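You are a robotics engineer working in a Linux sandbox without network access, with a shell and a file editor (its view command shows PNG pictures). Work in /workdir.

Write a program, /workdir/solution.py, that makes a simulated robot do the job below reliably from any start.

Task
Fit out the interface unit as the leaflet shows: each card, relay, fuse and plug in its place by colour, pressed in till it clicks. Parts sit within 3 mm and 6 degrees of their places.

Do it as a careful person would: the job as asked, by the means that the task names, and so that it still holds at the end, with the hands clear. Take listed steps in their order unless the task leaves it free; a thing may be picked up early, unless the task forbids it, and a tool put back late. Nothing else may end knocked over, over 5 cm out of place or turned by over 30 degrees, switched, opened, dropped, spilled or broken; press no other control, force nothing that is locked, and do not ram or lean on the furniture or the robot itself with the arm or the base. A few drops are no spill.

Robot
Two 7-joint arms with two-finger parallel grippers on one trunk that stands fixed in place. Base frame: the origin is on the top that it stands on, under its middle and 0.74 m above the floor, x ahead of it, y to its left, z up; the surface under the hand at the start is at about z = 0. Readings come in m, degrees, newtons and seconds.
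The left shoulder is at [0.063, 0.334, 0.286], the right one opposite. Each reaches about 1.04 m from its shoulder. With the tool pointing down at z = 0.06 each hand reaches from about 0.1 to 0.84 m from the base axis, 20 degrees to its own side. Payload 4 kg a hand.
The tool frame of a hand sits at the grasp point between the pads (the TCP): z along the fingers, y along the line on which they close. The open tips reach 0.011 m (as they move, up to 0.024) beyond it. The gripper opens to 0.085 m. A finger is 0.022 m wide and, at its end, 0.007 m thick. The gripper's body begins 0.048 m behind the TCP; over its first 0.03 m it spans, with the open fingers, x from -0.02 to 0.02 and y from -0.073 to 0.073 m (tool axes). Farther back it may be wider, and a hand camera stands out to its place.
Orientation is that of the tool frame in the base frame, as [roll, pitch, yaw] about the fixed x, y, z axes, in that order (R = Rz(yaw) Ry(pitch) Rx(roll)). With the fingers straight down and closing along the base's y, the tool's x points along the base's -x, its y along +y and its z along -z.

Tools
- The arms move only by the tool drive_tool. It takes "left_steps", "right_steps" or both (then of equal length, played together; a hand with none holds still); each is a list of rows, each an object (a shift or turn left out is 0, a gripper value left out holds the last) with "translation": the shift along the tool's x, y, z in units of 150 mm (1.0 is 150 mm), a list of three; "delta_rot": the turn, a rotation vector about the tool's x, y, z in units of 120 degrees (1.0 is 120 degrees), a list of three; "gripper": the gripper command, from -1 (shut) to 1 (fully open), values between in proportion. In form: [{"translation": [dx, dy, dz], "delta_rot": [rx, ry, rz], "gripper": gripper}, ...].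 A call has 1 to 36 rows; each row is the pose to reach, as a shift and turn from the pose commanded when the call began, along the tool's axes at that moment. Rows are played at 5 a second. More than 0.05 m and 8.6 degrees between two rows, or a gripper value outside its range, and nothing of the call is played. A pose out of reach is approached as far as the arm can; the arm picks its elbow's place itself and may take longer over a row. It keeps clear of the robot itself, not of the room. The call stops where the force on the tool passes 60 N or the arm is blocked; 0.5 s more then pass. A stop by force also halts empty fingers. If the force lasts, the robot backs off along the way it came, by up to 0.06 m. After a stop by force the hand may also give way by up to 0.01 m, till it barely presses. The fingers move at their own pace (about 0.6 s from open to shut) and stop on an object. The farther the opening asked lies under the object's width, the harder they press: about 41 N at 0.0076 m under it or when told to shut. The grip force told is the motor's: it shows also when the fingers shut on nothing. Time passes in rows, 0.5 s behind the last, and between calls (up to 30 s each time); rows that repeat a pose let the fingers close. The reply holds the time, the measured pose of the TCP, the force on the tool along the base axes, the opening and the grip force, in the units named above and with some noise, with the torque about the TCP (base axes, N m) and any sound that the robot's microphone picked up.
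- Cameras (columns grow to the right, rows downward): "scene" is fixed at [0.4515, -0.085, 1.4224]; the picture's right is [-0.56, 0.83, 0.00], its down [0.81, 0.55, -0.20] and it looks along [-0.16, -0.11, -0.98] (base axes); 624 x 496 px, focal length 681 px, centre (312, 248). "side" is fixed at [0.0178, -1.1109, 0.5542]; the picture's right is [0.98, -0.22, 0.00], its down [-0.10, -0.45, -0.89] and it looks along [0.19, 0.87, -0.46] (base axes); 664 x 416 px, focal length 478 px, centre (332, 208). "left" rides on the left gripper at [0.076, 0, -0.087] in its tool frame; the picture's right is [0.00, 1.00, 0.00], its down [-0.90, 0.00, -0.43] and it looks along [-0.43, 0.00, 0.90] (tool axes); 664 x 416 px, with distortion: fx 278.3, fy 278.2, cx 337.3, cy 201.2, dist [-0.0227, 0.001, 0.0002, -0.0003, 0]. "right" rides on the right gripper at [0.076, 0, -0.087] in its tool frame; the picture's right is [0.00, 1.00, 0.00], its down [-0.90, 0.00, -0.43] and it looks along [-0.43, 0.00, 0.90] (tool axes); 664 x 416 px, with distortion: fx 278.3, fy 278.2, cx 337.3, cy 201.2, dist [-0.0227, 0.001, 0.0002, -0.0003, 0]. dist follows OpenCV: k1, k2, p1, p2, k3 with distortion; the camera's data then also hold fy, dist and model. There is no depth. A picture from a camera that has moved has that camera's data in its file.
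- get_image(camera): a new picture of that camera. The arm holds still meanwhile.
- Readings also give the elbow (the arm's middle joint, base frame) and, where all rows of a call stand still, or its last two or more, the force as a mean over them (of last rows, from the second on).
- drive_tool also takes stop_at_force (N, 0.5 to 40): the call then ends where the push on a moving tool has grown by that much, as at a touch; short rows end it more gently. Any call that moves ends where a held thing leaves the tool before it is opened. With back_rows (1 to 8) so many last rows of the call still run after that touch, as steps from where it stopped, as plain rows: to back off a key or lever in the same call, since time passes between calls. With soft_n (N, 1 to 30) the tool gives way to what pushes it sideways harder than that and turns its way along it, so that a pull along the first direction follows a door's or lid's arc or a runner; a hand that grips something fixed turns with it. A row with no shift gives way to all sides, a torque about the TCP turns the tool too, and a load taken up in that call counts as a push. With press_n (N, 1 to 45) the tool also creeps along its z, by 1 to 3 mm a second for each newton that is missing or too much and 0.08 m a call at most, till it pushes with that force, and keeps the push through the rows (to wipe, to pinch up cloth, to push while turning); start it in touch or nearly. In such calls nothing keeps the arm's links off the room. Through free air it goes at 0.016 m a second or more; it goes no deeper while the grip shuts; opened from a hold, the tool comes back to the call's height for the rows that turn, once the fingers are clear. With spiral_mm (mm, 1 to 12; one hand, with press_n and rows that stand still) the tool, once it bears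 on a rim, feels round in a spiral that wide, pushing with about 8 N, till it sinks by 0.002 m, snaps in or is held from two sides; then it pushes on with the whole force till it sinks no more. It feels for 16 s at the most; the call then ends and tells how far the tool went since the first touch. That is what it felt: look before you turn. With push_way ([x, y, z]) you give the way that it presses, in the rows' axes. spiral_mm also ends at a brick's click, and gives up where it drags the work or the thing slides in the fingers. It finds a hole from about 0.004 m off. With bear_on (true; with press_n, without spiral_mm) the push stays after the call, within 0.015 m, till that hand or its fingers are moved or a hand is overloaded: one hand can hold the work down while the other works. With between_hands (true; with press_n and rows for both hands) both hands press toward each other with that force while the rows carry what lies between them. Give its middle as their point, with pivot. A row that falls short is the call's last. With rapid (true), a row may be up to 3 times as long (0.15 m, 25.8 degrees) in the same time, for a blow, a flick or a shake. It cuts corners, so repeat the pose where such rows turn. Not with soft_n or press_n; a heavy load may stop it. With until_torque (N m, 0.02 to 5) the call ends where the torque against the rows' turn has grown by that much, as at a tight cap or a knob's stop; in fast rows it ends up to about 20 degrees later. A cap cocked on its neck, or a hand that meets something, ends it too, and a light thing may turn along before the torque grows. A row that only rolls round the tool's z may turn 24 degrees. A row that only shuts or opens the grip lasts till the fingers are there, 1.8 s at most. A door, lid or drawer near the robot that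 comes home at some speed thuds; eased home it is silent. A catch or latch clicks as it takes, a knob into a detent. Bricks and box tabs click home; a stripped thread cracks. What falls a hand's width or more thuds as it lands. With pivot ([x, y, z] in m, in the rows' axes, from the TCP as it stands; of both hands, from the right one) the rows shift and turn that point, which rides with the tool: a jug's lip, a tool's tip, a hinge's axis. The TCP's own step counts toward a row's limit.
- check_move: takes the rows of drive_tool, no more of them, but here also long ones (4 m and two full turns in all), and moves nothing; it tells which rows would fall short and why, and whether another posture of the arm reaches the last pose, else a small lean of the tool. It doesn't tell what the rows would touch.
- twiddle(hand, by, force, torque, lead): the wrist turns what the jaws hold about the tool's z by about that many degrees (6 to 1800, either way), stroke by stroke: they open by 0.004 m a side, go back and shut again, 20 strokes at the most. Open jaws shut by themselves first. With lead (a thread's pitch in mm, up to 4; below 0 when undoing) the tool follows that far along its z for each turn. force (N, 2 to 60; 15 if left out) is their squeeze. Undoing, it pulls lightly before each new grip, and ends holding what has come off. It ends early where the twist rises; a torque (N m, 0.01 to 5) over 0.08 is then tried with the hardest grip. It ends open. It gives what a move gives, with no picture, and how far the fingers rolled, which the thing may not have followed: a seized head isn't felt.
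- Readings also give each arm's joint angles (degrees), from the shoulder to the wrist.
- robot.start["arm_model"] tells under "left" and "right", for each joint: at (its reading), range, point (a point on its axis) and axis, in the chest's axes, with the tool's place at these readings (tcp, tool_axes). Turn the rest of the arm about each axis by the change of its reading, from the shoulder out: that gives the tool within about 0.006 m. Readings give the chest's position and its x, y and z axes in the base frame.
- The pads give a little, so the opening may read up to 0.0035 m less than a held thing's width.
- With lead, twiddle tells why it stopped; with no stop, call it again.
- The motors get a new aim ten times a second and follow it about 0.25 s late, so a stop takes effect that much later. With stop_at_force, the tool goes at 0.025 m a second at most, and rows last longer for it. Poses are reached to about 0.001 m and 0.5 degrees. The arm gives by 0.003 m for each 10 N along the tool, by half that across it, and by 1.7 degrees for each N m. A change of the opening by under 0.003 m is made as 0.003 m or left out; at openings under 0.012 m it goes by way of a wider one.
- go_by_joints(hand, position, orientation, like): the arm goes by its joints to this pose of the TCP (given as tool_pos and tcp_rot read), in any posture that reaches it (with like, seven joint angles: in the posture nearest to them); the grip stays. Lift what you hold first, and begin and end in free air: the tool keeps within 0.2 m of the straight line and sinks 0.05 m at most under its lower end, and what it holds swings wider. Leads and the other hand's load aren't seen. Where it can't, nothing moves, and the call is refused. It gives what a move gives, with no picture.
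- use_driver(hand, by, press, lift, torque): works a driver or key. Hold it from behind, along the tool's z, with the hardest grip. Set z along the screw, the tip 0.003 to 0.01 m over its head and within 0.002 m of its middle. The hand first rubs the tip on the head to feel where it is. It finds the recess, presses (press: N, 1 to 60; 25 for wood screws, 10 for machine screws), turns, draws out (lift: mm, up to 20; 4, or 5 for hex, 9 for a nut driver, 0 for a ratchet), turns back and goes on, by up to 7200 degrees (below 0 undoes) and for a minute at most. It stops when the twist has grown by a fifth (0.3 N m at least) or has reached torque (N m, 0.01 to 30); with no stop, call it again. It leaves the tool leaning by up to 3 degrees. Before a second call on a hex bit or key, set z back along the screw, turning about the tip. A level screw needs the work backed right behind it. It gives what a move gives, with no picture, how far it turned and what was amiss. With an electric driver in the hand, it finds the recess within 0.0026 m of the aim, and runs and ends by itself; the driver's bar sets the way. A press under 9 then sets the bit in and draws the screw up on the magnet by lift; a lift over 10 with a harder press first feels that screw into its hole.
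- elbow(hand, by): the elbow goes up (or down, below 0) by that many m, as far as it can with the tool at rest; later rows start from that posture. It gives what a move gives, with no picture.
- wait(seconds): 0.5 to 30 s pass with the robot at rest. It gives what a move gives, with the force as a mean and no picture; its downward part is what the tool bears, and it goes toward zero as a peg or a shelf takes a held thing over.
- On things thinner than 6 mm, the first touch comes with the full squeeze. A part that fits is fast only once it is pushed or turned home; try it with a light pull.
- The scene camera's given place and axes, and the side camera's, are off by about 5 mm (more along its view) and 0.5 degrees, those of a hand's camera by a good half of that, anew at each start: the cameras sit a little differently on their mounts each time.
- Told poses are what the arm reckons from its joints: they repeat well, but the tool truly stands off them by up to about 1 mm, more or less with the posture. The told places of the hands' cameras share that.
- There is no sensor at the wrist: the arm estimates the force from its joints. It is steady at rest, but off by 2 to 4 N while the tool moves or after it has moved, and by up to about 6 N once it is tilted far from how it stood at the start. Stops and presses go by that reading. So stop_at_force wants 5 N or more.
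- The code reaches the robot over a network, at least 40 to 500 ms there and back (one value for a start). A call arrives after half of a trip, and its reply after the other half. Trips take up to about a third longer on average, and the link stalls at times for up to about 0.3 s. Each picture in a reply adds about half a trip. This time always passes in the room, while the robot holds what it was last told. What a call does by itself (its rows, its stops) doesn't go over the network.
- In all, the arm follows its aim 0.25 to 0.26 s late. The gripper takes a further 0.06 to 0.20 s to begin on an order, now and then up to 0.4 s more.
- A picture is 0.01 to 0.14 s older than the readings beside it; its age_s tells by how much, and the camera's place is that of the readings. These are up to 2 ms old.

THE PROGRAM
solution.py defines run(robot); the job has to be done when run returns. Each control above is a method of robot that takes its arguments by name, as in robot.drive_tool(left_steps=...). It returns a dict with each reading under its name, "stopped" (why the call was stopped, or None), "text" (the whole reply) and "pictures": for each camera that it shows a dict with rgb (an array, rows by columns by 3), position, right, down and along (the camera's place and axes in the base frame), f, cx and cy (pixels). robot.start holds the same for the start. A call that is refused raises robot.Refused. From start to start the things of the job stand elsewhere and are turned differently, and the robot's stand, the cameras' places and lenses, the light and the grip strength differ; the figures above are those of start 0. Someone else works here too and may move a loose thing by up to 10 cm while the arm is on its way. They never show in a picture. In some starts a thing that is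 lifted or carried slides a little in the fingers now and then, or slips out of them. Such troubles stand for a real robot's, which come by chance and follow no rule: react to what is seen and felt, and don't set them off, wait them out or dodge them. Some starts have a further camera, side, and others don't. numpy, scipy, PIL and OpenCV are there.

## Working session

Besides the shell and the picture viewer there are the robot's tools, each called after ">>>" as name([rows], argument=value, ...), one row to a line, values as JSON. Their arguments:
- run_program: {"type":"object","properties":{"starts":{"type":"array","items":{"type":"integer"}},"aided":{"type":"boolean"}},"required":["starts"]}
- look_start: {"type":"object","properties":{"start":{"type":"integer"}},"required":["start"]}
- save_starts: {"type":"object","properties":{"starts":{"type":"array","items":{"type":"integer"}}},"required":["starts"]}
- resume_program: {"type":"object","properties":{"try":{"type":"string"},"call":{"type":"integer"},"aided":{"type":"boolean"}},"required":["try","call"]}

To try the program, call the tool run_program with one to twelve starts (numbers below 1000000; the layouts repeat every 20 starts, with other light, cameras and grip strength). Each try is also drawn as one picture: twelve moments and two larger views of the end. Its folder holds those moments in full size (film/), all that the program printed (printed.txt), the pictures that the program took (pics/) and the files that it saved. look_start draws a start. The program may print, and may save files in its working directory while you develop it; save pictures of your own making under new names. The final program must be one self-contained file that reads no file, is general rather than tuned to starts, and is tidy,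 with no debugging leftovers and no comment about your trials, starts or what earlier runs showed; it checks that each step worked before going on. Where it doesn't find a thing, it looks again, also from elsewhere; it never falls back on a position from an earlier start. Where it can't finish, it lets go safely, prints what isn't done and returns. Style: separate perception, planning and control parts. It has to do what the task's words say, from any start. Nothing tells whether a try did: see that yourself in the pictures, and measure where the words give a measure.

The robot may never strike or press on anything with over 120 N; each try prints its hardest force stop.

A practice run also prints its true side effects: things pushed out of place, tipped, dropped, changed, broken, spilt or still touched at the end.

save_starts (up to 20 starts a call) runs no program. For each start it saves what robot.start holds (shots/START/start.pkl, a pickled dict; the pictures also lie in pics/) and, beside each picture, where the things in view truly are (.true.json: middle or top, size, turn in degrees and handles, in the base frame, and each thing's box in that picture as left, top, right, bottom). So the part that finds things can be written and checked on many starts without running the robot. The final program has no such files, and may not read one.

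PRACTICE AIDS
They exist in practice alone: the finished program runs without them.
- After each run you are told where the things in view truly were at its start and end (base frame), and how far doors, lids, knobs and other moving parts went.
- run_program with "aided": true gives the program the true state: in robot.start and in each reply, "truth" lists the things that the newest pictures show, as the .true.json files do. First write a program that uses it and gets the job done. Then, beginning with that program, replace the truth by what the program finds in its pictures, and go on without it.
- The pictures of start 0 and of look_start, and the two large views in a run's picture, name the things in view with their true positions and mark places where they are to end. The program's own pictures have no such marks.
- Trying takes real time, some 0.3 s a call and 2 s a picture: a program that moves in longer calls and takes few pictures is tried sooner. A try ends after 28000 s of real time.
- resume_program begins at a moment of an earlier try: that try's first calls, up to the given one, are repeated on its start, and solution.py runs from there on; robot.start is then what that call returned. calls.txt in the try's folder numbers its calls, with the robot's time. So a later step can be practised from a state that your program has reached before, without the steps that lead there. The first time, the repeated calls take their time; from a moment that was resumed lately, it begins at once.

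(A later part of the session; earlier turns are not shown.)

```bash
cd /workdir && cat dev/src/23_find.py && cat dev/src/00_head.py
```

```text
# ======================================================================================================================
# Perception: finding the things of the job
# ======================================================================================================================


@dataclass(eq=False)
class Part:
    kind: Kind
    colour: str
    pose: np.ndarray
    loose: bool = False   # it does not stand in a pocket, slot or socket
    stray: bool = False   # it is loose and has come to rest on or against something else than the bench

    def __str__(self):
        return f"{self.colour} {self.kind.name}"

    @property
    def centre(self):
        return apply(self.pose, self.kind.middle)

    @property
    def bulk(self):
        return self.kind.solids.at(self.pose)


def best_of(fits):
    return max(fits, key=lambda fit: fit.merit)


def locate_unit(view):
    return refit_unit(view, search_widely([view], UNIT, IN_FRONT, (200, 400), 180, 28, blockers=ROBOT_BULK))


def refit_unit(view, pose):
    """Fits the unit with a camera that is not calibrated yet, so that it may seem a little too near, far or tilted."""
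    line = unit(pose[:3, 3] - view.eye)
    return max((fit_upright([view], UNIT, shift(*depth * line) @ pose, 4, 1, 4, 0.5, reaches=(4, 3, 2.5, 2, 1.5))
                for depth in (-7, 0, 7)), key=lambda fit: fit.support)


def relocate_unit(view, pose):
    """Fits the unit near a known pose, also after a search around it, as the camera may be too far off for a fit."""
    found = search([view], UNIT, swivelled(pose, np.arange(-3, 3.1, 0.5)), 20, 28, 1.5)[0][1]
    return max((refit_unit(view, guess) for guess in (pose, found)), key=lambda fit: fit.support)


def calibrate(views, pose):
    """Calibrates the views' camera on the unit. Returns the unit's pose, or None if too few views agree on one."""
    for fit_unit in (relocate_unit, refit_unit):
        fits = [fit_unit(view, pose) for view in views]
        least = max(0.5, 0.8 * max(fit.support for fit in fits))
        good = [(view, fit) for view, fit in zip(views, fits) if fit.support > least]
        if len(good) < 3:
            return None
        pose, misfit = correct_mount(*zip(*good))
    return pose if misfit < 0.6 else None


def locate(views, shape, near, radius, swivel, level, blockers, paint=None):
    """The pose of a large thing that stands on the bench within the radius of a pose; None if it does not show."""
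    guess = search_widely(views, shape, near, radius, swivel, level, blockers=blockers, paint=paint)
    fit = fit_upright(views, shape, guess, 4, 1.5, blockers=blockers, paint=paint)
    return fit.pose if fit.support > 0.2 and fit.agreement > 0.5 else None


def read_leaflet(view, leaflet):
    """The colour for each socket, from the drawing of the finished unit; None if it does not show clearly."""
    nudges = np.array(list(itertools.product(np.arange(-6, 6.1, 0.5), np.arange(-6, 6.1, 0.5), [0])))
    tables = {kind: [] for kind in COLOURS}
    for kind, seat in SOCKETS:
        top = kind.solids[kind.finishes.index("paint")].surface()[0] * (0.6, 0.9, 0)
        drawn = apply(seat, np.unique(top, axis=0)) * (PLAN_SCALE, PLAN_SCALE, 0)
        points = apply(leaflet @ PLAN, nudges[:, None] + drawn)
        if not view.sees(points[len(nudges) // 2]).all():
            return None
        tables[kind].append([view.sample(likeness(view, colour), view.pixels(points)).mean(1) * (colour != "white")
                             for colour in COLOURS[kind]])
    nudge = sum(np.max(table, axis=1).sum(0) for table in tables.values()).argmax()
    colours = []
    for kind, table in tables.items():
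        shares = np.array(table)[..., nudge]
        for row, column in zip(*linear_sum_assignment(-shares)):
            colours.append(COLOURS[kind][column])
            if colours[-1] != "white" and shares[row, column] < max(0.1, shares[row].max()):
                return None
    return colours


def recognise(views, kind, poses, blockers, play=0.3):
    """The part that stands in about one of the poses, in a pocket, slot or socket; None if there is none."""
    fit = best_of(fit_upright(views, kind, pose, 2, 1.5, play, play, paint=COLOURS[kind], blockers=blockers)
                  for pose in poses)
    shares = {colour: agreement(views, kind, fit.pose, colour, blockers) for colour in COLOURS[kind]}
    colour = max(shares, key=shares.get)
    return Part(kind, colour, fit.pose) if fit.support > 0.3 and shares[colour] > 0.45 else None


def parts_in_holder(views, holder, blockers):
    """The holder's pose, the right way round, and the parts that stand in it."""
    holder = best_of(fit_upright(views, HOLDER, holder @ flip, 3, 1.5, paint="rose", blockers=blockers)
                     for flip in HALF_TURNS).pose
    found = [recognise(views, kind, [holder @ seat], blockers + HOLDER.solids.at(holder)) for kind, seat in POCKETS]
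    return holder, [part for part in found if part]


def cards_in_rack(views, rack, slots, blockers):
    """The rack's pose and the cards that stand in it, given the slots that are thought to be filled."""
    rack = fit_upright(views, rack_with_cards(slots), rack, 3, 1.5, paint=COLOURS[CARD], blockers=blockers).pose
    found = []
    for slot in SLOTS:
        around = joined(CARD.solids.at(other) for other in slots if other is not slot) + RACK_BULK
        found.append(recognise(views, CARD, rack @ slot @ CARD_STANCES, blockers + around.at(rack)))
    return rack, [card for card in found if card]


def parts_in_sockets(views, kind, seats, blockers):
    """The parts that stand on any of the seats, either way round and whether or not they have clicked in."""
    found = [recognise(views, kind, [raised(seat @ flip, height) for flip in HALF_TURNS[:3 - len(kind.turns)]
                                     for height in (0, 4, 8)], blockers, 1.5) for seat in seats]
    return [part for part in found if part]


def spot_paint(views, finish, spots, blockers, lookalikes):
    """Places in a grid of spots, clearest first, where the views show the finish and nothing known explains it."""
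    cover = np.zeros(spots.shape[:2], np.float32)
    for view in views:
        values = unexplained(view, finish, spots, lookalikes)
        values[values > 0] *= view.sees(spots[values > 0], blockers)
        cover = np.maximum(cover, cv2.blur(values, (7, 7)))
    places = []
    while cover.max() > 0.2 and len(places) < 4:
        places.append(spots[np.unravel_index(cover.argmax(), cover.shape)])
        cover[np.linalg.norm((spots - places[-1])[..., :2], axis=-1) < 35] = 0
    return places


def identify_loose(views, kind, colour, place, blockers):
    """Fits of a part that rests on the bench near the place, in each way that its colours allow, best first."""
    poses = np.concatenate([shift(*place[:2]) @ turn("z", np.arange(0, 360, 10)) @ rest for rest in kind.rests])
    cell = max(1.0, kind.height / 50)
    matches = search(views, kind, poses, 22 * cell, 12, cell, blockers, colour)
    guesses = kind.distinct([pose for score, pose in matches if score > 0.6 * matches[0][0]], 8)
    fits = [fit_upright(views, kind, pose, 2, 5, paint=colour, blockers=blockers) for pose in guesses]
    return sorted((fit for fit in fits if blockers.gaps(fit.pose @ kind.solids.poses[None], kind.solids)[0] > -2.5),
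                  key=lambda fit: -fit.merit)


def identify_stray(views, kind, colour, place, blockers, lookalikes):
    """Fits of a part that has come to rest near the place, on or against anything, best first."""
    centre = paint_centre(views, kind.cue(colour), place, 1.3 * kind.height, blockers, lookalikes)
    guesses = [] if centre is None else search_freely(views, kind, colour, centre, blockers, lookalikes)
    fits = [fit_edges(views, kind, pose, pose @ shift(*kind.heart), (3, 3, 3, 6, 6, 6), paint=colour, blockers=blockers,
                      reaches=(5, 4, 3, 2.5, 2, 1.5)) for pose in guesses]
    hold = kind.holds[0][1].poses[0, :3, 3]   # a part whose hold would be sunk in something is only a shadow there
    return sorted((fit for fit in fits if not blockers.near(apply(fit.pose, hold), 0.5)), key=lambda fit: -fit.merit)


def is_clear_cut(kind, fits, support, lead):
    """Whether the best of the fits is well supported, and those that differ from it stay below a share of its merit."""
    return bool(fits) and fits[0].support > support and fits[0].agreement > 0.5 and all(
        fit.merit < lead * fits[0].merit or kind.alike(fit.pose, fits[0].pose) for fit in fits[1:])


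def refit_part(view, part, blockers):
    """Fits a part again from close by, where it may be up to a centimetre from where it was thought to be."""
    level = part.bulk.corners()[..., 2].max() - 4
    guesses = [shift(*nudge) @ part.pose for nudge in ((0, 0), (3, 0), (-3, 0), (0, 3), (0, -3))]
    if part.loose:
        poses = shift(*part.centre) @ turn("z", np.arange(-15, 16, 5)) @ shift(*-part.centre) @ part.pose
        guesses += [pose for _, pose in search([view], part.kind, poses, 10, level, 1, blockers, part.colour)[:2]]
    return best_of(fit_upright([view], part.kind, guess, 2, 2.5, 0.3, 0.2, paint=part.colour, blockers=blockers)
                   for guess in guesses)


def is_in_place(view, part, blockers):
    """Whether the view shows a fitted part where it should be."""
    fit = fit_upright([view], part.kind, part.pose, 1.5, 2, 1, 1, paint=part.colour, blockers=blockers)
    distance, angle = difference(fit.pose, part.pose)
    return fit.seen > 0.25 and fit.support > 0.3 and fit.agreement > 0.45 and distance < 3 and angle < 6


def swung_to_seam(view, pose, pads):
    """The pose of a held card, swung about the pads till the board ends where the green ends, if that is in view."""
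    poses = pads @ turn("y", np.arange(-4, 4.01, 0.1)) @ inverse(pads) @ pose
    seam = CARD_SEAM * (np.sign(apply(inverse(pose), view.eye)[0]), 1, 1)
    points = np.array([apply(swung, seam) for swung in poses])
    green = np.median(view.sample(view.image, view.pixels(points)) * view.camera.gains @ (-0.5, 1, -0.5), axis=1)
    green[~view.sees(points.mean(1), CARD.solids[3].at(pose).grown(1))] = np.nan
    drops = np.nan_to_num(np.convolve(np.maximum(green, 0), np.repeat([-0.1, 0, 0.1], [10, 1, 10]), "valid"))
    marked = np.flatnonzero(drops > 4.5)   # beyond the first of them lies only what shows behind the card
    return poses[drops[:marked[0] + 15].argmax() + 10] if len(marked) else pose


def fit_held(view, part, grip):
    """Fits the part between the fingers. It may have slid down, as it hangs now or as it hung when it was lifted.

    Only a slide across the line of sight shows, so of these two ways the one is tried that lies more across it.
    Less likely, it has been pushed back a little the opposite way.
    """
    pose, pads = view.tool @ inverse(grip), view.tool @ shift(z=finger_tip(view.opening) - 10)
    sight = apply(inverse(pose), view.eye) - part.kind.middle
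    up = min(pose[2, :3], part.pose[2, :3], key=lambda way: abs(way @ sight))
    slides = np.r_[np.arange(0, 13, 1.5), -1.5, -3, -4.5]
    fits = [fit_edges([view], part.kind, pose @ shift(*-slide * up), pads, (0.3, 0.5, 0.3, 0.2, 0.3, 0.2),
                      paint=part.colour, reaches=(2.5, 2, 1.5)) for slide in slides]
    merits = np.array([fit.merit * fit.agreement for fit in fits]) * np.exp(np.minimum(-slides / 25, slides / 6))
    fit = fits[merits.argmax() if merits.max() > 1.1 * merits[0] else 0]
    return replace(fit, pose=swung_to_seam(view, fit.pose, pads)) if part.kind is CARD else fit


# ======================================================================================================================
# Perception: what is known about the bench
# ======================================================================================================================


@dataclass
class Bench:
    unit: np.ndarray = None
    leaflet: np.ndarray = None
    holder: np.ndarray = None
    rack: np.ndarray = None
    parts: list = field(default_factory=list)     # those that wait to be fitted
    fitted: dict = field(default_factory=dict)    # by the number of the socket
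    unexplored: Solids = field(default_factory=lambda: box(4000, 4000, (0, 280)))

    def missing(self):
        """The kinds and colours of the parts that are neither fitted nor known to be somewhere."""
        known = [(part.kind, part.colour) for part in self.parts + list(self.fitted.values())]
        return list(Counter((kind, colour) for kind in COLOURS for colour in COLOURS[kind]) - Counter(known))

    def empty_sockets(self):
        return [number for number in range(len(SOCKETS)) if number not in self.fitted]

    def lacks(self, kind):
        return any(own is kind for own, _ in self.missing())

    def filled_slots(self):
        return [slot for slot in SLOTS if any(difference(self.rack @ slot, part.pose)[0] < 12 for part in self.parts)]

    def in_unit(self, without=None):
        """The unit as it looks, with the parts that are in it."""
        return UNIT.solids.at(self.unit) + joined(part.bulk for part in self.fitted.values() if part is not without)

    def things(self, without=None):
        """All that stands on the bench and may hide something."""
        fixtures = ((UNIT_BULK, self.unit), (LEAFLET_BULK, self.leaflet), (HOLDER.solids, self.holder),
                    (RACK_BULK, self.rack))
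        return (ROBOT_BULK + joined(bulk.at(pose) for bulk, pose in fixtures if pose is not None)
                + joined(part.bulk for part in self.parts + list(self.fitted.values()) if part is not without))

    def obstacles(self, without=None):
        borders = ROOM_FOR_BORDERS if self.unit is None else BENCH_BORDERS.at(self.unit)
        return self.things(without) + BENCH_TOP + borders + self.unexplored

    def lookalikes(self, colours):
        """The known things that show any of the colours."""
        parts = [part.bulk for part in self.parts + list(self.fitted.values())
                 if set(colours) & {*part.kind.cue(part.colour), "blue" if part.kind is CARD else None}]
        backplane = BACKPLANE.at(self.unit) if "green" in colours else Solids()
        rack = RACK_BULK.at(self.rack) if "pink" in colours else Solids()
        return (joined(parts) + backplane + rack + LEAFLET_BULK[:1].at(self.leaflet) + ROBOT_BULK).grown(3)

    def spots(self, cell, level=0.0):
        """A level grid over the bench top."""
        xs, ys = np.meshgrid(*(np.arange(*span, cell) for span in BENCH_AREA))
        return apply(self.unit, np.stack([xs, ys, np.full(xs.shape, level)], axis=-1))

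    def ledges(self, cell, level):
        """A grid over the bench top and over all that stands on it, the given level above either."""
        spots, things = self.spots(cell, 140.0), self.things() + BENCH_TOP
        drops = np.array([things.entries(row, -UP[None]).min(0) for row in spots])
        return spots - (np.clip(drops, 0, 140) - level)[..., None] * UP


"""Fit out the interface unit as its leaflet shows.

The program surveys the bench with the hand cameras, calibrates them on the unit, reads the leaflet and then fits
the cards, relays, fuses and plugs in the leaflet's order. Each part is found by fitting a box model to pictures,
taken with a grip that is clear both where it lies and where it goes, and pressed in until it clicks. It is then
pressed once more from above, which rights it if it sits aslant and tells whether it is fully home.

Lengths are in millimetres and angles in degrees; a pose is a 4 x 4 matrix in the base frame.
"""
import heapq
import itertools
from collections import Counter
from contextlib import suppress
from dataclasses import dataclass, field, replace
from functools import cached_property, lru_cache, partial

import cv2
import numpy as np
from scipy.optimize import least_squares, linear_sum_assignment
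from scipy.spatial.transform import Rotation

# ======================================================================================================================
# Geometry
# ======================================================================================================================

UP = np.array([0.0, 0.0, 1.0])


def pose_of(rotation=np.eye(3), position=(0, 0, 0)):
    rotation, position = np.asarray(rotation, float), np.asarray(position, float)
    pose = np.zeros(np.broadcast_shapes(rotation.shape[:-2], position.shape[:-1]) + (4, 4))
    pose[..., :3, :3], pose[..., :3, 3], pose[..., 3, 3] = rotation, position, 1
    return pose


def shift(x=0.0, y=0.0, z=0.0):
    return pose_of(position=(x, y, z))


def turn(axis, degrees):
    angles = np.asarray(degrees, float)
    matrices = Rotation.from_euler(axis, angles.reshape(-1, 1), degrees=True).as_matrix()
    return pose_of(matrices.reshape(angles.shape + (3, 3)))


def flat_pose(x, y, yaw):
    return shift(x, y) @ turn("z", yaw)


def heading(pose):
    return np.degrees(np.arctan2(pose[1, 0], pose[0, 0]))


def swivelled(pose, angles):
    """The pose turned about the vertical through its origin, once for each angle."""
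    return shift(*pose[:3, 3]) @ turn("z", angles) @ pose_of(pose[:3, :3])


def twist(vector):
    """The pose of a small motion, given as a shift and a rotation vector."""
    return pose_of(Rotation.from_rotvec(vector[..., 3:], degrees=True).as_matrix(), vector[..., :3])


def twist_of(pose):
    return np.r_[pose[:3, 3], Rotation.from_matrix(pose[:3, :3]).as_rotvec(degrees=True)]


def inverse(pose):
    back = np.swapaxes(pose[..., :3, :3], -1, -2)
    return pose_of(back, -(back @ pose[..., :3, 3:])[..., 0])


def apply(pose, points):
    return np.asarray(points, float) @ pose[:3, :3].T + pose[:3, 3]


def raised(pose, height):
    return shift(z=height) @ pose


def unit(vectors):
    return vectors / (np.linalg.norm(vectors, axis=-1, keepdims=True) + 1e-12)


def angles_to(ways, way):
    return np.degrees(np.arccos(np.clip(ways @ unit(way), -1, 1)))


def difference(a, b):
    """Distance and angle between two poses."""
    step = twist_of(inverse(a) @ b)
    return np.linalg.norm(step[:3]), np.linalg.norm(step[3:])


def ramp(values, low, high):
    return np.clip((values - low) / (high - low), 0, 1)


class Solids:
    """A set of boxes, each with a pose, half sizes and a radius by which it is rounded out."""

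    def __init__(self, poses=(), half=(), radius=0.0):
        self.poses = np.asarray(poses, float).reshape(-1, 4, 4)
        self.half = np.asarray(half, float).reshape(-1, 3)
        self.radius = np.broadcast_to(np.asarray(radius, float), len(self.half))

    def __add__(self, other):
        return Solids(np.r_[self.poses, other.poses], np.r_[self.half, other.half], np.r_[self.radius, other.radius])

    def __len__(self):
        return len(self.half)

    def __getitem__(self, index):
        return Solids(self.poses[index], self.half[index], self.radius[index])

    def at(self, pose):
        """The boxes moved by a pose, or a copy of them for each of a column of poses."""
        copies = pose.size // 16
        return Solids(pose @ self.poses, np.tile(self.half, (copies, 1)), np.tile(self.radius, copies))

    def grown(self, margin):
        return Solids(self.poses, self.half, self.radius + margin)

    def near(self, point, distance):
        local = ((point - self.poses[:, :3, 3])[:, None] @ self.poses[:, :3, :3])[:, 0]
        return self[np.linalg.norm(local - np.clip(local, -self.half, self.half), axis=1) < distance + self.radius]

    def corners(self):
        signs = np.array(list(itertools.product((-1, 1), repeat=3)))
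        local = signs * (self.half + self.radius[:, None])[:, None]
        return local @ np.swapaxes(self.poses[:, :3, :3], 1, 2) + self.poses[:, None, :3, 3]

    def surface(self):
        """Points spread over all faces, with their normals, the area each stands for and the box it belongs to."""
        face = np.array(list(itertools.product(np.linspace(-0.8, 0.8, 5), np.linspace(-0.8, 0.8, 5), (-1, 1))))
        local = np.concatenate([np.roll(face, turns, axis=1) for turns in range(3)])
        outward, axes = np.trunc(local), np.swapaxes(self.poses[:, :3, :3], 1, 2)
        points = (local * self.half[:, None]) @ axes + self.poses[:, None, :3, 3]
        areas = np.where(outward == 0, 0.4 * self.half[:, None], 1).prod(-1)
        boxes = np.arange(areas.size) // len(local)
        return points.reshape(-1, 3), (outward @ axes).reshape(-1, 3), areas.ravel(), boxes

    def entries(self, eyes, ways):
        """For each box and each ray, how many of its ways the ray goes from its eye till it enters the box, or inf."""
        rotations, half = self.poses[:, :3, :3], (self.half + self.radius[:, None] - 0.15)[:, None]
        starts = ((eyes - self.poses[:, None, :3, 3]) @ rotations).astype(np.float32)
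        rates = 1 / ((ways @ rotations).astype(np.float32) + np.float32(1e-12))
        spans, middles = half.astype(np.float32) * np.abs(rates), -starts * rates
        enter, leave = np.maximum.reduce((middles - spans).T), np.minimum.reduce((middles + spans).T)
        return np.where((enter < leave) & (leave > 0), enter, np.inf).T

    def depths(self, eye, points):
        """For each point, how far the first box is that the eye sees in its direction; 1 is as far as the point."""
        parts = np.array_split(points - eye, len(points) // 4000 + 1)
        return np.concatenate([self.entries(eye, ways).min(0, initial=np.inf) for ways in parts])

    def hide(self, eye, points):
        return self.depths(eye, points) < 1

    def gaps(self, poses, body, cap=40.0):
        """Least distance to a body for each row of poses (rows x boxes of the body), capped, by separating axes."""
        if len(poses) > 400:
            return np.concatenate([self.gaps(rows, body, cap) for rows in np.array_split(poses, len(poses) // 400 + 1)])
        result = np.full(len(poses), float(cap))
        if not len(self) or not len(poses):
            return result
        centres = poses[..., :3, 3].reshape(-1, 3)
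        local = (centres[None] - self.poses[:, None, :3, 3]) @ self.poses[:, :3, :3]
        outside = local - np.clip(local, -self.half[:, None], self.half[:, None])
        size = np.tile(np.linalg.norm(body.half, axis=1) + body.radius, len(poses))
        own, other = np.nonzero(np.linalg.norm(outside, axis=-1) - size - self.radius[:, None] < cap)
        row, box = np.divmod(other, len(body))
        axes = np.swapaxes(poses[row, box, :3, :3], 1, 2) @ self.poses[own, :3, :3]
        crossed = np.cross(np.eye(3)[None, :, None], axes[:, None]).reshape(-1, 9, 3)
        tests = unit(np.concatenate([np.broadcast_to(np.eye(3), axes.shape), axes, crossed,
                                     outside[own, other][:, None]], axis=1))
        apart = (np.abs(tests @ local[own, other][..., None]) - np.abs(tests) @ self.half[own][..., None]
                 - np.abs(tests @ np.swapaxes(axes, 1, 2)) @ body.half[box][..., None])[..., 0]
        apart[np.linalg.norm(tests, axis=-1) < 0.5] = -np.inf
        np.minimum.at(result, row, apart.max(1) - self.radius[own] - body.radius[box])
        return result


def box(xs, ys, zs, radius=0.0):
    """A box from its extents; a single number stands for a size that is centred on zero."""
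    limits = np.array([(-e / 2, e / 2) if np.isscalar(e) else sorted(e) for e in (xs, ys, zs)], float)
    return Solids(shift(*limits.mean(1)), np.diff(limits, axis=1)[:, 0] / 2, radius)


def joined(solids):
    return sum(solids, Solids())


def box_edges(solids):
    pairs = [(a, a | bit) for a in range(8) for bit in (1, 2, 4) if not a & bit]
    return solids.corners()[:, pairs].reshape(-1, 2, 3)


def outline(points):
    points = np.asarray(points, float)
    return np.stack([points, np.roll(points, -1, axis=0)], axis=1)


def rectangle(x, y, z, width, length):
    return outline([(x + a * width / 2, y + b * length / 2, z) for a, b in ((-1, -1), (1, -1), (1, 1), (-1, 1))])


def ring(x, y, z, radius, sides=6):
    angles = np.arange(sides) * 2 * np.pi / sides
    reach = radius / np.cos(np.pi / sides)
    return outline(np.c_[x + reach * np.cos(angles), y + reach * np.sin(angles), np.full(sides, z)])
```

```bash
cd /workdir && cat dev/src/10_models.py && cat dev/sum.sh && cat dev/e.py
```

```text
# ======================================================================================================================
# Models of the hardware. Seen from the front of a thing, x runs to the right, y to the back and z up.
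# ======================================================================================================================

HALF_TURNS = turn("z", [0, 180])


class Shape:
    """What a thing looks like: its boxes with the finish of each, and the lines along which pictures show edges."""

    def __init__(self, boxes, edges):
        self.solids = joined(solid for solid, _ in boxes)
        self.finishes = [finish for _, finish in boxes]
        self.edges = np.concatenate(edges)


class Kind(Shape):
    """A kind of part. Its origin is under the middle of its foot, and "paint" stands for the colour of each part.

    holds: the boxes that the pads can take, each after the axis along which the fingers then close
    spare_holds: more of them, used only to pick the part up where it has fallen
    foot: how deep it goes into its socket
    entry: how far above its seat it first meets the unit, if that is not at the socket
    lift: how far it is raised before it is carried off
    lie: how far it is tipped when it lies on a wide side
    """

    def __init__(self, name, boxes, marks, holds, foot, entry=None, lift=70.0, lie=90.0, symmetric=True,
                 spare_holds=()):
        super().__init__(boxes, [box_edges(solid) for solid, _ in boxes] + marks)
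        self.name, self.holds, self.foot, self.entry, self.lift = name, holds, foot, entry or foot, lift
        self.spare_holds = list(spare_holds)
        self.turns = HALF_TURNS if symmetric else HALF_TURNS[:1]
        self.height = self.solids.corners()[..., 2].max()
        self.middle = np.array([0, 0, self.height / 2])
        bright = self.solids[[finish in ("paint", "green") for finish in self.finishes]].surface()
        self.heart = np.average(bright[0], 0, bright[2])   # the middle of its coloured surface
        self.lyings = [self.resting(turn("y", lie) @ flip) for flip in HALF_TURNS]
        self.leanings = [self.resting(turn("y", 110) @ flip) for flip in HALF_TURNS]   # it sinks to lie when let go
        standings = [self.resting(turn("x", angle)) for angle in (0, 90, 180) if symmetric]
        self.perches = [rest @ flip for rest in standings for flip in HALF_TURNS]   # on a narrow side
        self.rests = self.lyings[:1] + standings if symmetric else self.lyings       # all that look different

    def cue(self, colour):
        """The colours by which a part of this kind stands out."""
        return tuple(sorted({colour, *self.finishes} & set(PAINTS)))

    def alike(self, a, b):
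        """Whether two poses show the part turned about the same way."""
        return any(np.sum((a @ flip)[:3, :3] * b[:3, :3]) > 1 + 2 * np.cos(np.radians(25)) for flip in self.turns)

    def distinct(self, poses, count):
        """The first of the poses that are all turned differently."""
        chosen = []
        for pose in poses:
            if len(chosen) < count and not any(self.alike(pose, other) for other in chosen):
                chosen.append(pose)
        return chosen

    def resting(self, rotation):
        """The pose in which the part, turned so, rests on the bench with its middle over the origin."""
        pose = rotation @ shift(*-self.middle)
        return raised(pose, -self.solids.at(pose).corners()[..., 2].min())


RELAY = Kind("relay", [(box(12, 18, (0, 8)), "dark"), (box(21, 28, (8, 12)), "dark"), (box(21, 28, (12, 44)), "paint")],
             [rectangle(0, 0, 44, 9, 14)], foot=8,
             holds=[(0, box(21, 28, (8, 44))), (1, box(21, 28, (8, 44))), (2, box(12, 18, (0, 44)))])
FUSE = Kind("fuse", [(box(4, 24, (0, 10)), "grey"), (box(9, 29, (10, 29)), "paint"), (box(11, 30, (29, 32)), "paint")],
            [], foot=10, lie=87,
            holds=[(0, box(11, 30, (10, 32))), (1, box(9, 30, (10, 32))), (2, box(4, 24, (0, 32)))])
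PLUG = Kind("plug", [(box(8, 24, (0, 9)), "paint"), (box(15, 27, (9, 28)), "paint")],
            [ring(0, 5 * i, 28.5, 1.9, 4) for i in range(-2, 3)], foot=9,
            holds=[(0, box(15, 27, (9, 28))), (1, box(15, 27, (9, 28))), (2, box(8, 24, (0, 28)))])
CARD_HANDLE, CARD_CONNECTOR = box(14, 30, (100.5, 120.5)), box(6, (-22, 34), (0, 8))
CARD = Kind("card", [(CARD_CONNECTOR, "grey"), (box(10, (-27, 39), (8, 18)), "grey"),
                     (box(1.6, 100, (11, 98)), "green"), (box(24, 120, (98, 100.5)), "paint"),
                     (box(18, (-48, -18), (100.5, 101.1)), "dark"), (CARD_HANDLE, "paint")],
            [ring(0, y, 101, 2.6) for y in (-55, 55)] + [rectangle(0, 6, 18, 1.8, 66)],
            foot=8, entry=83, lift=140, lie=85.5, symmetric=False,
            holds=[(1, CARD_HANDLE)], spare_holds=[(0, CARD_HANDLE), (1, CARD_CONNECTOR)])
CARD_SEAM = np.array([(0.9, y, 18.2) for y in range(-23, 36, 2)])   # where its connector meets its green board
# How a card stands in a slot: it leans, as a rule to its heavier side, to which a rack that is full seems shifted.
CARD_STANCES = np.array([flip @ shift(x) @ turn("y", lean)
                         for flip in HALF_TURNS for x in (-3.5, 0) for lean in (2, -2.6)])

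# The sockets of the unit in the order of the leaflet: the kind each takes and the pose of a part that sits home in it.
CAGE_X, CAGE_TOP, CAGE_PITCH = -92.0, 110.0, 25.4
ROW_X, RELAY_Y, FUSE_Y = (20, 60, 100, 140), 34.0, -40.0
SOCKETS = ([(CARD, shift(CAGE_X + CAGE_PITCH * i, 0, 16)) for i in range(-2, 3)]
           + [(RELAY, shift(x, RELAY_Y, 24)) for x in ROW_X]
           + [(FUSE, shift(x, FUSE_Y, 16)) for x in ROW_X[:2]]
           + [(PLUG, shift(x, FUSE_Y, 17)) for x in ROW_X[2:]])
COLOURS = {CARD: ("red", "white", "yellow", "green", "blue"), RELAY: ("orange", "orange", "purple", "purple"),
           FUSE: ("pink", "teal"), PLUG: ("green", "green")}


def make_unit():
    boxes = [(box(324, 148, (0, 10)), "grey"), (box((CAGE_X - 66, CAGE_X + 66), 120, (10, 24)), "dark")]
    edges = [rectangle(0, 0, 10, 324, 148)]
    for i, x in enumerate(ROW_X):
        boxes += [(box((x - 14, x + 14), (RELAY_Y - 32, RELAY_Y + 32), (16, 32)), "dark"),
                  (box((x - 10, x + 10), (FUSE_Y - 19, FUSE_Y + 19), (10, 26)), "dark" if i < 2 else None)]
        edges += [rectangle(x, RELAY_Y, 32, 27.9, 63.8), rectangle(x, RELAY_Y, 32, 12.7, 18.7),
                  rectangle(x, FUSE_Y, 26, 19.8, 37.7), rectangle(x, FUSE_Y, 26, 4.5 if i < 2 else 8.5, 24.5)]
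        edges += [ring(x + dx, RELAY_Y + dy, 33, 2.8) for dx in (-8, 0, 8) for dy in (-25, 25)]
    for side in (-1, 1):
        rail = box((CAGE_X - 66, CAGE_X + 66), (54.5 * side, 64 * side), (98, CAGE_TOP))
        boxes += [(box((CAGE_X + 66 * side, CAGE_X + 68.5 * side), 132, (10, CAGE_TOP)), None), (rail, "grey")]
        guide = box(8.8, (47 * side, 54 * side), (24, 108))
        boxes += [(guide.at(shift(seat[0, 3])), "dark") for _, seat in SOCKETS[:5]]
        edges.append(box_edges(rail))
    return Shape(boxes, edges + [rectangle(seat[0, 3], 6, 24, 6.6, 56.6) for _, seat in SOCKETS[:5]])


UNIT = make_unit()
BACKPLANE = box((CAGE_X - 66, CAGE_X + 66), 120, (10, 24))
UNIT_BULK = (box(324, 148, (0, 10)) + box(22, 190, (0, 8)) + box((CAGE_X - 69, CAGE_X + 69), 132, (0, CAGE_TOP))
             + box((0, 160), 36, (0, 18)).at(shift(0, RELAY_Y))
             + joined(box(28, 64, (0, 33)).at(shift(x, RELAY_Y)) + box(20, 38, (0, 26)).at(shift(x, FUSE_Y))
                      for x in ROW_X))

# The holder for the small parts, with the pose of a part that stands in each pocket.
HOLDER_TOP = 16.0
POCKETS = [(kind, shift(x, y, HOLDER_TOP - kind.foot))
           for y, kinds in ((32, [RELAY] * 4), (-32, [PLUG, FUSE] * 2)) for x, kind in zip((-69, -23, 23, 69), kinds)]
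HOLDER = Shape([(box(190, 120, (0, HOLDER_TOP)), "paint")],
               [box_edges(box(190, 120, (0, HOLDER_TOP)))]
               + [rectangle(*seat[:2, 3], HOLDER_TOP, *(2 * kind.solids.half[0, :2] + 2)) for kind, seat in POCKETS])

# The rack for the cards, with the pose of a card in each slot.
SLOTS = [shift(40 * i, 0, 6) for i in range(-2, 3)]
RACK_BULK = box(200, 120, (0, 40))


def rack_with_cards(slots):
    boxes = [(CARD.solids[i].at(slot), finish) for slot in slots for i, finish in ((2, None), (3, "paint"))]
    return Shape([(RACK_BULK, None if len(slots) > 3 else "rose")] + boxes,
                 [box_edges(RACK_BULK)] + [box_edges(CARD.solids[3].at(slot)) for slot in slots])


# The leaflet on its stand, with the origin under the middle of its lower edge. On the sheet, y runs up the page.
SHEET = turn("x", 60.5)
PLAN = SHEET @ shift(151.5, 68)   # the drawing of the finished unit from above
PLAN_SCALE = 0.279
LEAFLET = Shape([(box(xs, ys, (-1, 0)).at(SHEET), finish) for xs, ys, finish in (
                    ((0, 210), (0, 36), "grey"), ((106, 197), (47, 89), "ink"), ((10, 50), (58, 95), "ink"),
                    ((55, 210), (96, 125), "grey"), ((-210, 0), (0, 130), "grey"))]
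                + [(box(420, (-30, -6), (-1, 0)), "bench")]
                + [(box((215 * side, 240 * side), (-30, 40), (-1, 0)), "bench") for side in (-1, 1)],
                [apply(SHEET, rectangle(0, 148.5, 0.2, 420, 297)),
                 apply(PLAN, rectangle(0, 0, 0.2, 324 * PLAN_SCALE, 148 * PLAN_SCALE))]
                + [apply(SHEET, [[(x, 10, 0.2), (x, 287, 0.2)]]) for x in range(-200, 201, 100)])
LEAFLET_BULK = box(424, (-3, 302), (-60, 2)).at(SHEET) + box(424, (60, 196), (0, 100)) + box(424, (130, 196), (0, 250))

# The bench as seen from the unit, which is bolted to its middle: its top, the wall at its left, the rail at its back.
BENCH_TOP = box(4000, 4000, (-100, 0))
BENCH_AREA = ((-590, 590), (-400, 370))
BENCH_BORDERS = box((-1200, -610), 3000, (0, 1500)) + box(3000, (380, 800), (0, 300))
IN_FRONT = flat_pose(320, 0, -90)   # the middle of the area in which the unit is looked for, facing the robot

# Room that is kept free while the things on the bench have not been located.
ROOM_FOR_BORDERS = BENCH_BORDERS.at(shift(y=-185) @ IN_FRONT)   # as near as the wall can be to the left shoulder
ROOM_FOR_SMALL_PARTS = box(4000, 4000, (0, 55))
ROOM_FOR_ANYTHING = box(4000, 4000, (0, 135)) + box(4000, (0, 310), (-300, 0)).at(shift(0, 60) @ SHEET)

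# The robot's own fixed parts: the two shoulder columns and the mast between them, behind which no arm may reach.
ROBOT_BULK = (joined(box(0, (y, y), (0, 290), 52).at(shift(60)) for y in (-330, 330))
              + joined(box(70, 70, (0, 50), 2).at(turn("z", yaw)) + box(96, 40, (0, 50), 2).at(turn("z", 2 * yaw))
                       for yaw in (0, 45))
              + box((-115, 78), 56, (50, 112)) + box((-600, 0), 0, (0, 1100), 24).at(shift(z=100) @ turn("y", -13.5)))

CAMERA_MOUNT = pose_of(np.array([[0, 1, 0], [-0.903, 0, -0.4297], [-0.4297, 0, 0.903]]).T, (76.4, 0, -87))
PAD_WIDTH, PAD_LENGTH, FULL_OPENING = 22.0, 38.0, 85.0


def finger_tip(opening):
    """How far the finger tips reach beyond the TCP; they swing on links as they open."""
    return 24 - 57 + np.sqrt(57 ** 2 - (opening / 2 - 6) ** 2)


def fingers(opening, closed_to=None):
    """Pads and finger backs, swept from one opening to a narrower one."""
    inner = opening if closed_to is None else closed_to
    near, far = finger_tip(opening) - PAD_LENGTH, finger_tip(inner)
    return joined(box(PAD_WIDTH, (side * inner / 2, side * (opening / 2 + 7)), (near, far))
                  + box(16, (side * (inner / 2 + 7), side * (opening / 2 + 14)), (near, far - 6)) for side in (-1, 1))


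def finger_links(opening):
    """The palm, and the bars between the hinges of both fingers."""

    def bar(start, end, width):
        (y, z), (dy, dz) = np.add(start, end) / 2, np.subtract(end, start)
        pose = shift(0, y, z) @ turn("x", np.degrees(np.arctan2(-dy, dz)))
        return box(width - 6, 6, np.hypot(dy, dz) + 6, 3.5).at(pose)

    half, level = opening / 2, finger_tip(opening) - 47
    inner, outer, wide = (half + 6, level), (half + 22, level), 56 + half / 3
    knuckle = wide, level - np.sqrt(56 ** 2 - (wide - outer[0]) ** 2)
    bars = bar(inner, outer, 28) + bar(outer, knuckle, 26) + bar(inner, (13, -83), 39) + bar(knuckle, (31, -88), 22)
    return joined(bars.at(flip) for flip in HALF_TURNS) + box(40, 78, (-105, -48))


HAND_BODY = (box(50, 50, (-186, -117), 14) + box((-59, -35), 38, (-126, -84)) + box((35, 86), 96, (-180, -130))
             + box(28, 28, (-28, 0)).at(CAMERA_MOUNT) + box(0, 0, (-310, -200), 46))


def hand_bulk(opening, closed_to=None):
    """Everything from the wrist on, with more room kept around the parts that are farther from the finger tips."""
    return fingers(opening, closed_to) + finger_links(opening).grown(1.5) + HAND_BODY.grown(4)


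#!/bin/bash
for d in /workdir/runs/$1*; do echo "$(basename $d): $(grep -E 'END' $d/log.txt) | staged $(grep -c STAGED $d/log.txt) presses $(grep -c ' press ' $d/log.txt) spirals $(grep -cE ' press [0-9.]+ [0-9]' $d/log.txt) held $(grep -c ' held ' $d/log.txt)"; grep -E ">>>|DBGERR|Traceback|NO ROUTE|inplace False" $d/log.txt | grep -v "Done: every" | grep -v "inplace False" | cut -c1-150 | head -${2:-8}; done
def sub(f,a,b):
    f='/workdir/dev/'+('' if f=='dbg.py' else 'src/')+f
    s=open(f).read(); assert s.count(a)==1,(f,a,s.count(a)); open(f,'w').write(s.replace(a,b))
def between(f,a,b,new):
    f='/workdir/dev/'+('' if f=='dbg.py' else 'src/')+f
    s=open(f).read(); i=s.index(a); j=s.index(b,i) if b else len(s); open(f,'w').write(s[:i]+new+s[j:])
```

```bash
cd /workdir && cat dev/src/33_grip.py
```

```text
# ======================================================================================================================
# Planning: grips, and transfers of a part from one place to another
# ======================================================================================================================

GRIP_PLAY = 10.0     # how much wider than a part the fingers are as they come down around it
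LEAST_GAP = 2.0      # between the fingers and anything that they must not touch
MOST_TILT = 58.0     # of the tool from the vertical
PRESS_LIFT = 45.0    # from how high the shut fingers come down on a fitted part


@dataclass(eq=False)
class Grip:
    pose: np.ndarray   # of the tool in the part's frame
    axis: int          # of the part, along which the fingers close
    width: float
    cost: float


@dataclass(eq=False)
class Transfer:
    """A way to take a part to a target pose, with the postures above both ends."""
    part: Part
    arm: "Arm"
    grip: Grip
    target: np.ndarray
    above_source: np.ndarray
    above_target: np.ndarray
    cost: float
    staged: bool = False        # the target is a free place on the bench
    onward: "Transfer" = None   # how the part is meant to get on from there


@lru_cache(maxsize=None)
def grip_table(axis, hold):
    """Tool poses (angles x offsets) that close on a box along an axis, and how much of it the pads then cover."""
    middle = hold.poses[0] @ pose_of(np.roll(np.eye(3), axis - 1, axis=0))
    half = np.roll(hold.half[0], 1 - axis)
    tip = finger_tip(2 * half[1])
    offsets = [(x, 0, depth - tip) for x in range(-14, 15, 2) for depth in np.arange(-4, 16, 1.0)]
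    poses = turn("y", np.arange(0, 360, 5))[:, None] @ pose_of(position=offsets)
    section = np.array([(x, 0, z, 1) for x in np.linspace(-0.95, 0.95, 20) * half[0]
                        for z in np.linspace(-0.95, 0.95, 20) * half[2]])
    shares = []
    for row in poses:
        x, _, z, _ = np.moveaxis(inverse(row) @ section.T, -2, 0)
        shares.append(((np.abs(x) < PAD_WIDTH / 2) & (z < tip) & (z > tip - PAD_LENGTH)).mean(-1))
    return middle @ poses, 4 * half[0] * half[2] * np.array(shares)


def tilts(tools):
    return angles_to(tools[..., :3, 2], -UP)


def way_out(pose, axis):
    """The steepest way along which open fingers can leave a part that they flank along one of its axes."""
    return unit(UP - pose[2, axis] * pose[:3, axis])


def jaws_around(width):
    """The room that the fingers need to come down around a part and close on it."""
    return fingers(width + GRIP_PLAY, width) + finger_links(width + GRIP_PLAY).grown(1.5)


def fitting_grips(part, ends, least_area=40):
    """Grips whose fingers keep clear at all the ends, each of which is a pose of the part with the obstacles there."""
    kind, grips = part.kind, []
    for axis, hold in kind.holds + kind.spare_holds if part.loose else kind.holds:
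        slope = max(abs(pose[2, axis]) for pose, _ in ends)
        if slope > 0.8:
            continue
        width = 2 * hold.half[0, axis]
        poses, areas = grip_table(axis, hold)
        leans = np.array([tilts(pose @ poses) for pose, _ in ends])
        costs = 1.5 * np.log(400 / np.clip(areas, 1, 400)) + 0.5 * ((leans / 45) ** 2).sum(0) + areas / 4000
        costs[(areas < least_area) | (leans > MOST_TILT).any(0)] = np.inf
        jaws = jaws_around(width)
        flanges = kind.solids[kind.solids.half[:, axis] > width / 2 + 3]
        for pose, obstacles in ends:
            around = obstacles.near(apply(pose, kind.middle), 190) + flanges.at(pose)
            for away in (0, 15, 35) if abs(pose[2, axis]) > 0.1 else (0,):
                left = np.isfinite(costs)
                tools = shift(*away * way_out(pose, axis)) @ pose @ poses[left]
                gaps = around.gaps(tools[:, None] @ jaws.poses, jaws, 5)
                costs[left] += np.where(gaps < LEAST_GAP, np.inf, 0 if away else 0.12 * (5 - gaps))
        for row, offset in enumerate(costs.argmin(1)):
            if np.isfinite(costs[row, offset]):
                cost = costs[row, offset] + slope
                grips += [Grip(poses[row, offset] @ flip, axis, width, cost) for flip in HALF_TURNS]
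    return grips


def reach_costs(arm, grips, poses, lift, obstacles):
    """For a part in each of the poses and each of the grips: the posture above it, and its cost (inf if none)."""
    tools = (poses[:, None] @ np.array([grip.pose for grip in grips])).reshape(-1, 4, 4)
    postures, costs = arm.kinematics.best_postures(tools, lift, obstacles)
    for height in (0, lift / 2, lift):
        left = np.isfinite(costs)
        gaps = obstacles.gaps(raised(tools[left, None], height) @ HAND_BODY.poses, HAND_BODY, 20)
        costs[left] += np.where(gaps < 6, np.inf, (20 - gaps) / 25)
    widths = np.tile([grip.width for grip in grips], len(poses))
    for width in set(widths):
        left, jaws = np.isfinite(costs) & (widths == width), jaws_around(width)
        costs[left] += np.where(obstacles.gaps(tools[left, None] @ jaws.poses, jaws, 5) < LEAST_GAP, np.inf, 0)
    return postures.reshape(len(poses), len(grips), 7), costs.reshape(len(poses), len(grips))


def transfers(part, arm, grips, targets, obstacles, most=None):
    """The ways in which an arm can take a part to any of the targets, with the given grips or the best few of them."""
    if not grips or not len(targets):
        return []
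    (starts,), (costs,) = reach_costs(arm, grips, part.pose[None], part.kind.lift, obstacles)
    costs = costs + [grip.cost for grip in grips]
    chosen = [i for i in np.argsort(costs)[:most] if np.isfinite(costs[i])]
    if not chosen:
        return []
    ends, end_costs = reach_costs(arm, [grips[i] for i in chosen], np.array(targets), part.kind.lift, obstacles)
    totals = costs[chosen] + end_costs + np.abs(ends - starts[chosen]).max(-1) / 250
    return [Transfer(part, arm, grips[chosen[j]], targets[i], starts[chosen[j]], ends[i, j], totals[i, j])
            for i, j in zip(*np.nonzero(np.isfinite(totals)))]


def free_places(bench, part, count=14):
    """Places on the bench, spread out and as near the part as may be, with room for it and the fingers."""
    spots = bench.spots(20)[5:-5, 5:-5].reshape(-1, 3)
    room = box(0, 0, (0, 40))
    gaps = bench.things(part).gaps(pose_of(position=spots)[:, None] @ room.poses, room, 150)
    costs = np.linalg.norm(spots - part.centre, axis=1) / 4 - np.minimum(gaps, 110)
    costs[(gaps < 0.7 * part.kind.height + 35) | (spots[:, 0] < 130)] = np.inf
    places = []
    while len(places) < count and np.isfinite(costs.min()):
        places.append(spots[costs.argmin()])
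        costs[np.linalg.norm(spots - places[-1], axis=1) < 75] = np.inf
    return places


def layouts(places, rest, step):
    """Poses of a part that rests in one way on each of the places, turned in steps of so many degrees."""
    return [shift(*place) @ turn("z", yaw) @ rest for place in places for yaw in range(0, 360, step)]


def plan_direct(part, seat, bench, workspaces):
    """Transfers straight into the socket. The workspaces give the obstacles for each arm."""
    plans = []
    for target in seat @ part.kind.turns:
        grips = fitting_grips(part, [(part.pose, bench.obstacles(part)), (target, bench.obstacles(part))])
        for arm, obstacles in workspaces.items():
            plans += transfers(part, arm, grips, [target], obstacles)
    return plans


def plan_staged(part, seat, bench, workspaces, rests):
    """Transfers that lay the part on a free place, turned so that it can be taken into the socket from there."""
    places, plans = free_places(bench, part), []
    for rest in rests:
        stages, onward = layouts(places, rest, 30), {}
        grips = fitting_grips(part, [(part.pose, bench.obstacles(part)), (rest, BENCH_TOP)], least_area=12)
        for target in seat @ part.kind.turns if grips else []:
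            onward_grips = fitting_grips(part, [(target, bench.obstacles(part)), (rest, BENCH_TOP)])
            for arm, obstacles in workspaces.items():
                for way in transfers(replace(part, pose=target), arm, onward_grips, stages, obstacles, most=4):
                    onward[id(way.target)] = min(way, onward.get(id(way.target), way), key=lambda one: one.cost)
        good = [way.target for way in sorted(onward.values(), key=lambda way: way.cost)[:40]]
        for arm, obstacles in workspaces.items():
            for way in transfers(part, arm, grips, good, obstacles, most=8):
                then = onward[id(way.target)]
                plans.append(replace(way, cost=then.cost + 0.4 * way.cost + 1, staged=True, onward=then))
    return plans


def plan_clearing(part, bench, workspaces, rests):
    """Transfers that get the part out of a tight spot and onto a free place elsewhere, turned whichever way."""
    places, plans = [place for place in free_places(bench, part, 8) if np.linalg.norm(place - part.centre) > 70], []
    for rest in rests:
        grips = fitting_grips(part, [(part.pose, bench.obstacles(part)), (rest, BENCH_TOP)], least_area=12)
        for arm, obstacles in workspaces.items():
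            plans += transfers(part, arm, grips, layouts(places, rest, 60), obstacles, most=4)
    return [replace(plan, cost=0.4 * plan.cost + 10, staged=True) for plan in plans]


def plan_transfers(part, seat, bench, workspaces):
    """Sets of transfers for a part, the more direct ones first, each with the cost up to which it is good enough."""
    yield plan_direct(part, seat, bench, workspaces), 7.5
    yield plan_staged(part, seat, bench, workspaces, part.kind.lyings), 12
    yield plan_staged(part, seat, bench, workspaces, part.kind.perches), np.inf
    yield plan_clearing(part, bench, workspaces, part.kind.lyings + part.kind.perches), np.inf
    yield plan_clearing(part, bench, workspaces, part.kind.leanings), np.inf


def plan_presses(part, crew):
    """Ways to press on a part's top with shut fingers, best first: the arm, its posture above, and the tool's pose."""
    top = shift(z=part.kind.height + finger_tip(0))
    touches = [Grip(top @ turn("z", yaw) @ turn("x", 180), 0, 0.0, 0.0) for yaw in range(0, 360, 30)]
    options = []
    for arm in crew.arms:
        (postures,), (costs,) = reach_costs(arm, touches, part.pose[None], PRESS_LIFT, crew.workspace(arm, part))
        costs += np.abs(postures - arm.posture).max(1) / 90 + 2 * arm.is_parked
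        options += [(cost, arm, posture, part.pose @ touch.pose)
                    for cost, posture, touch in zip(costs, postures, touches) if np.isfinite(cost)]
    return [option[1:] for option in sorted(options, key=lambda option: option[0])]


def carrying_cost(transfer, obstacles):
    """More the higher the part has to be carried; inf if there is no route for it."""
    start, goal, kinematics = transfer.above_source, transfer.above_target, transfer.arm.kinematics
    laden = hand_bulk(transfer.grip.width) + transfer.part.kind.solids.at(inverse(transfer.grip.pose))
    route = plan_route(kinematics, start, goal, laden, obstacles)
    if not route:
        return np.inf
    climb = route_height(kinematics, [start] + route) - kinematics.forward([start, goal])[0][:, 2, 3].max()
    return max(climb - 70, 0) / 120


def route_cost(transfer, crew):
    """The cost of carrying the part all the way to its socket; inf if an arm cannot get to it or on with it."""
    arm, hand = transfer.arm, hand_bulk(transfer.grip.width + GRIP_PLAY)
    if not plan_route(arm.kinematics, arm.posture, transfer.above_source, hand, crew.workspace(arm)):
        return np.inf
    return sum(carrying_cost(leg, crew.workspace(leg.arm, transfer.part)) for leg in (transfer, transfer.onward) if leg)


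def choose_transfer(parts, seat, crew, earlier):
    """The best transfer of one of the parts toward the seat, unlike the earlier ones; None if there is none."""

    def rating(plan):
        alike = [old for old in earlier if old.staged == plan.staged]
        grips = sum(old.arm is plan.arm and difference(old.grip.pose, plan.grip.pose)[1] < 12 for old in alike)
        places = sum(plan.staged and difference(old.target, plan.target)[0] < 50 for old in alike)
        return (plan.cost + 0.7 * plan.arm.is_parked + 1.2 * grips + 3 * places
                + 2.5 * (plan.part.stray and not plan.staged))

    best, least = None, np.inf
    for sets in zip(*(plan_transfers(part, seat, crew.bench, {arm: crew.workspace(arm, part) for arm in crew.arms})
                      for part in parts)):
        tried = Counter()
        for plan in sorted((plan for plans, _ in sets for plan in plans), key=rating):
            if rating(plan) < least and tried[plan.arm, plan.grip] < 2 and tried.total() < 10:
                tried[plan.arm, plan.grip] += 1
                cost = rating(plan) + route_cost(plan, crew)
                if cost < least:
                    best, least = plan, cost
        if least < sets[0][1]:
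            break
    return best
```

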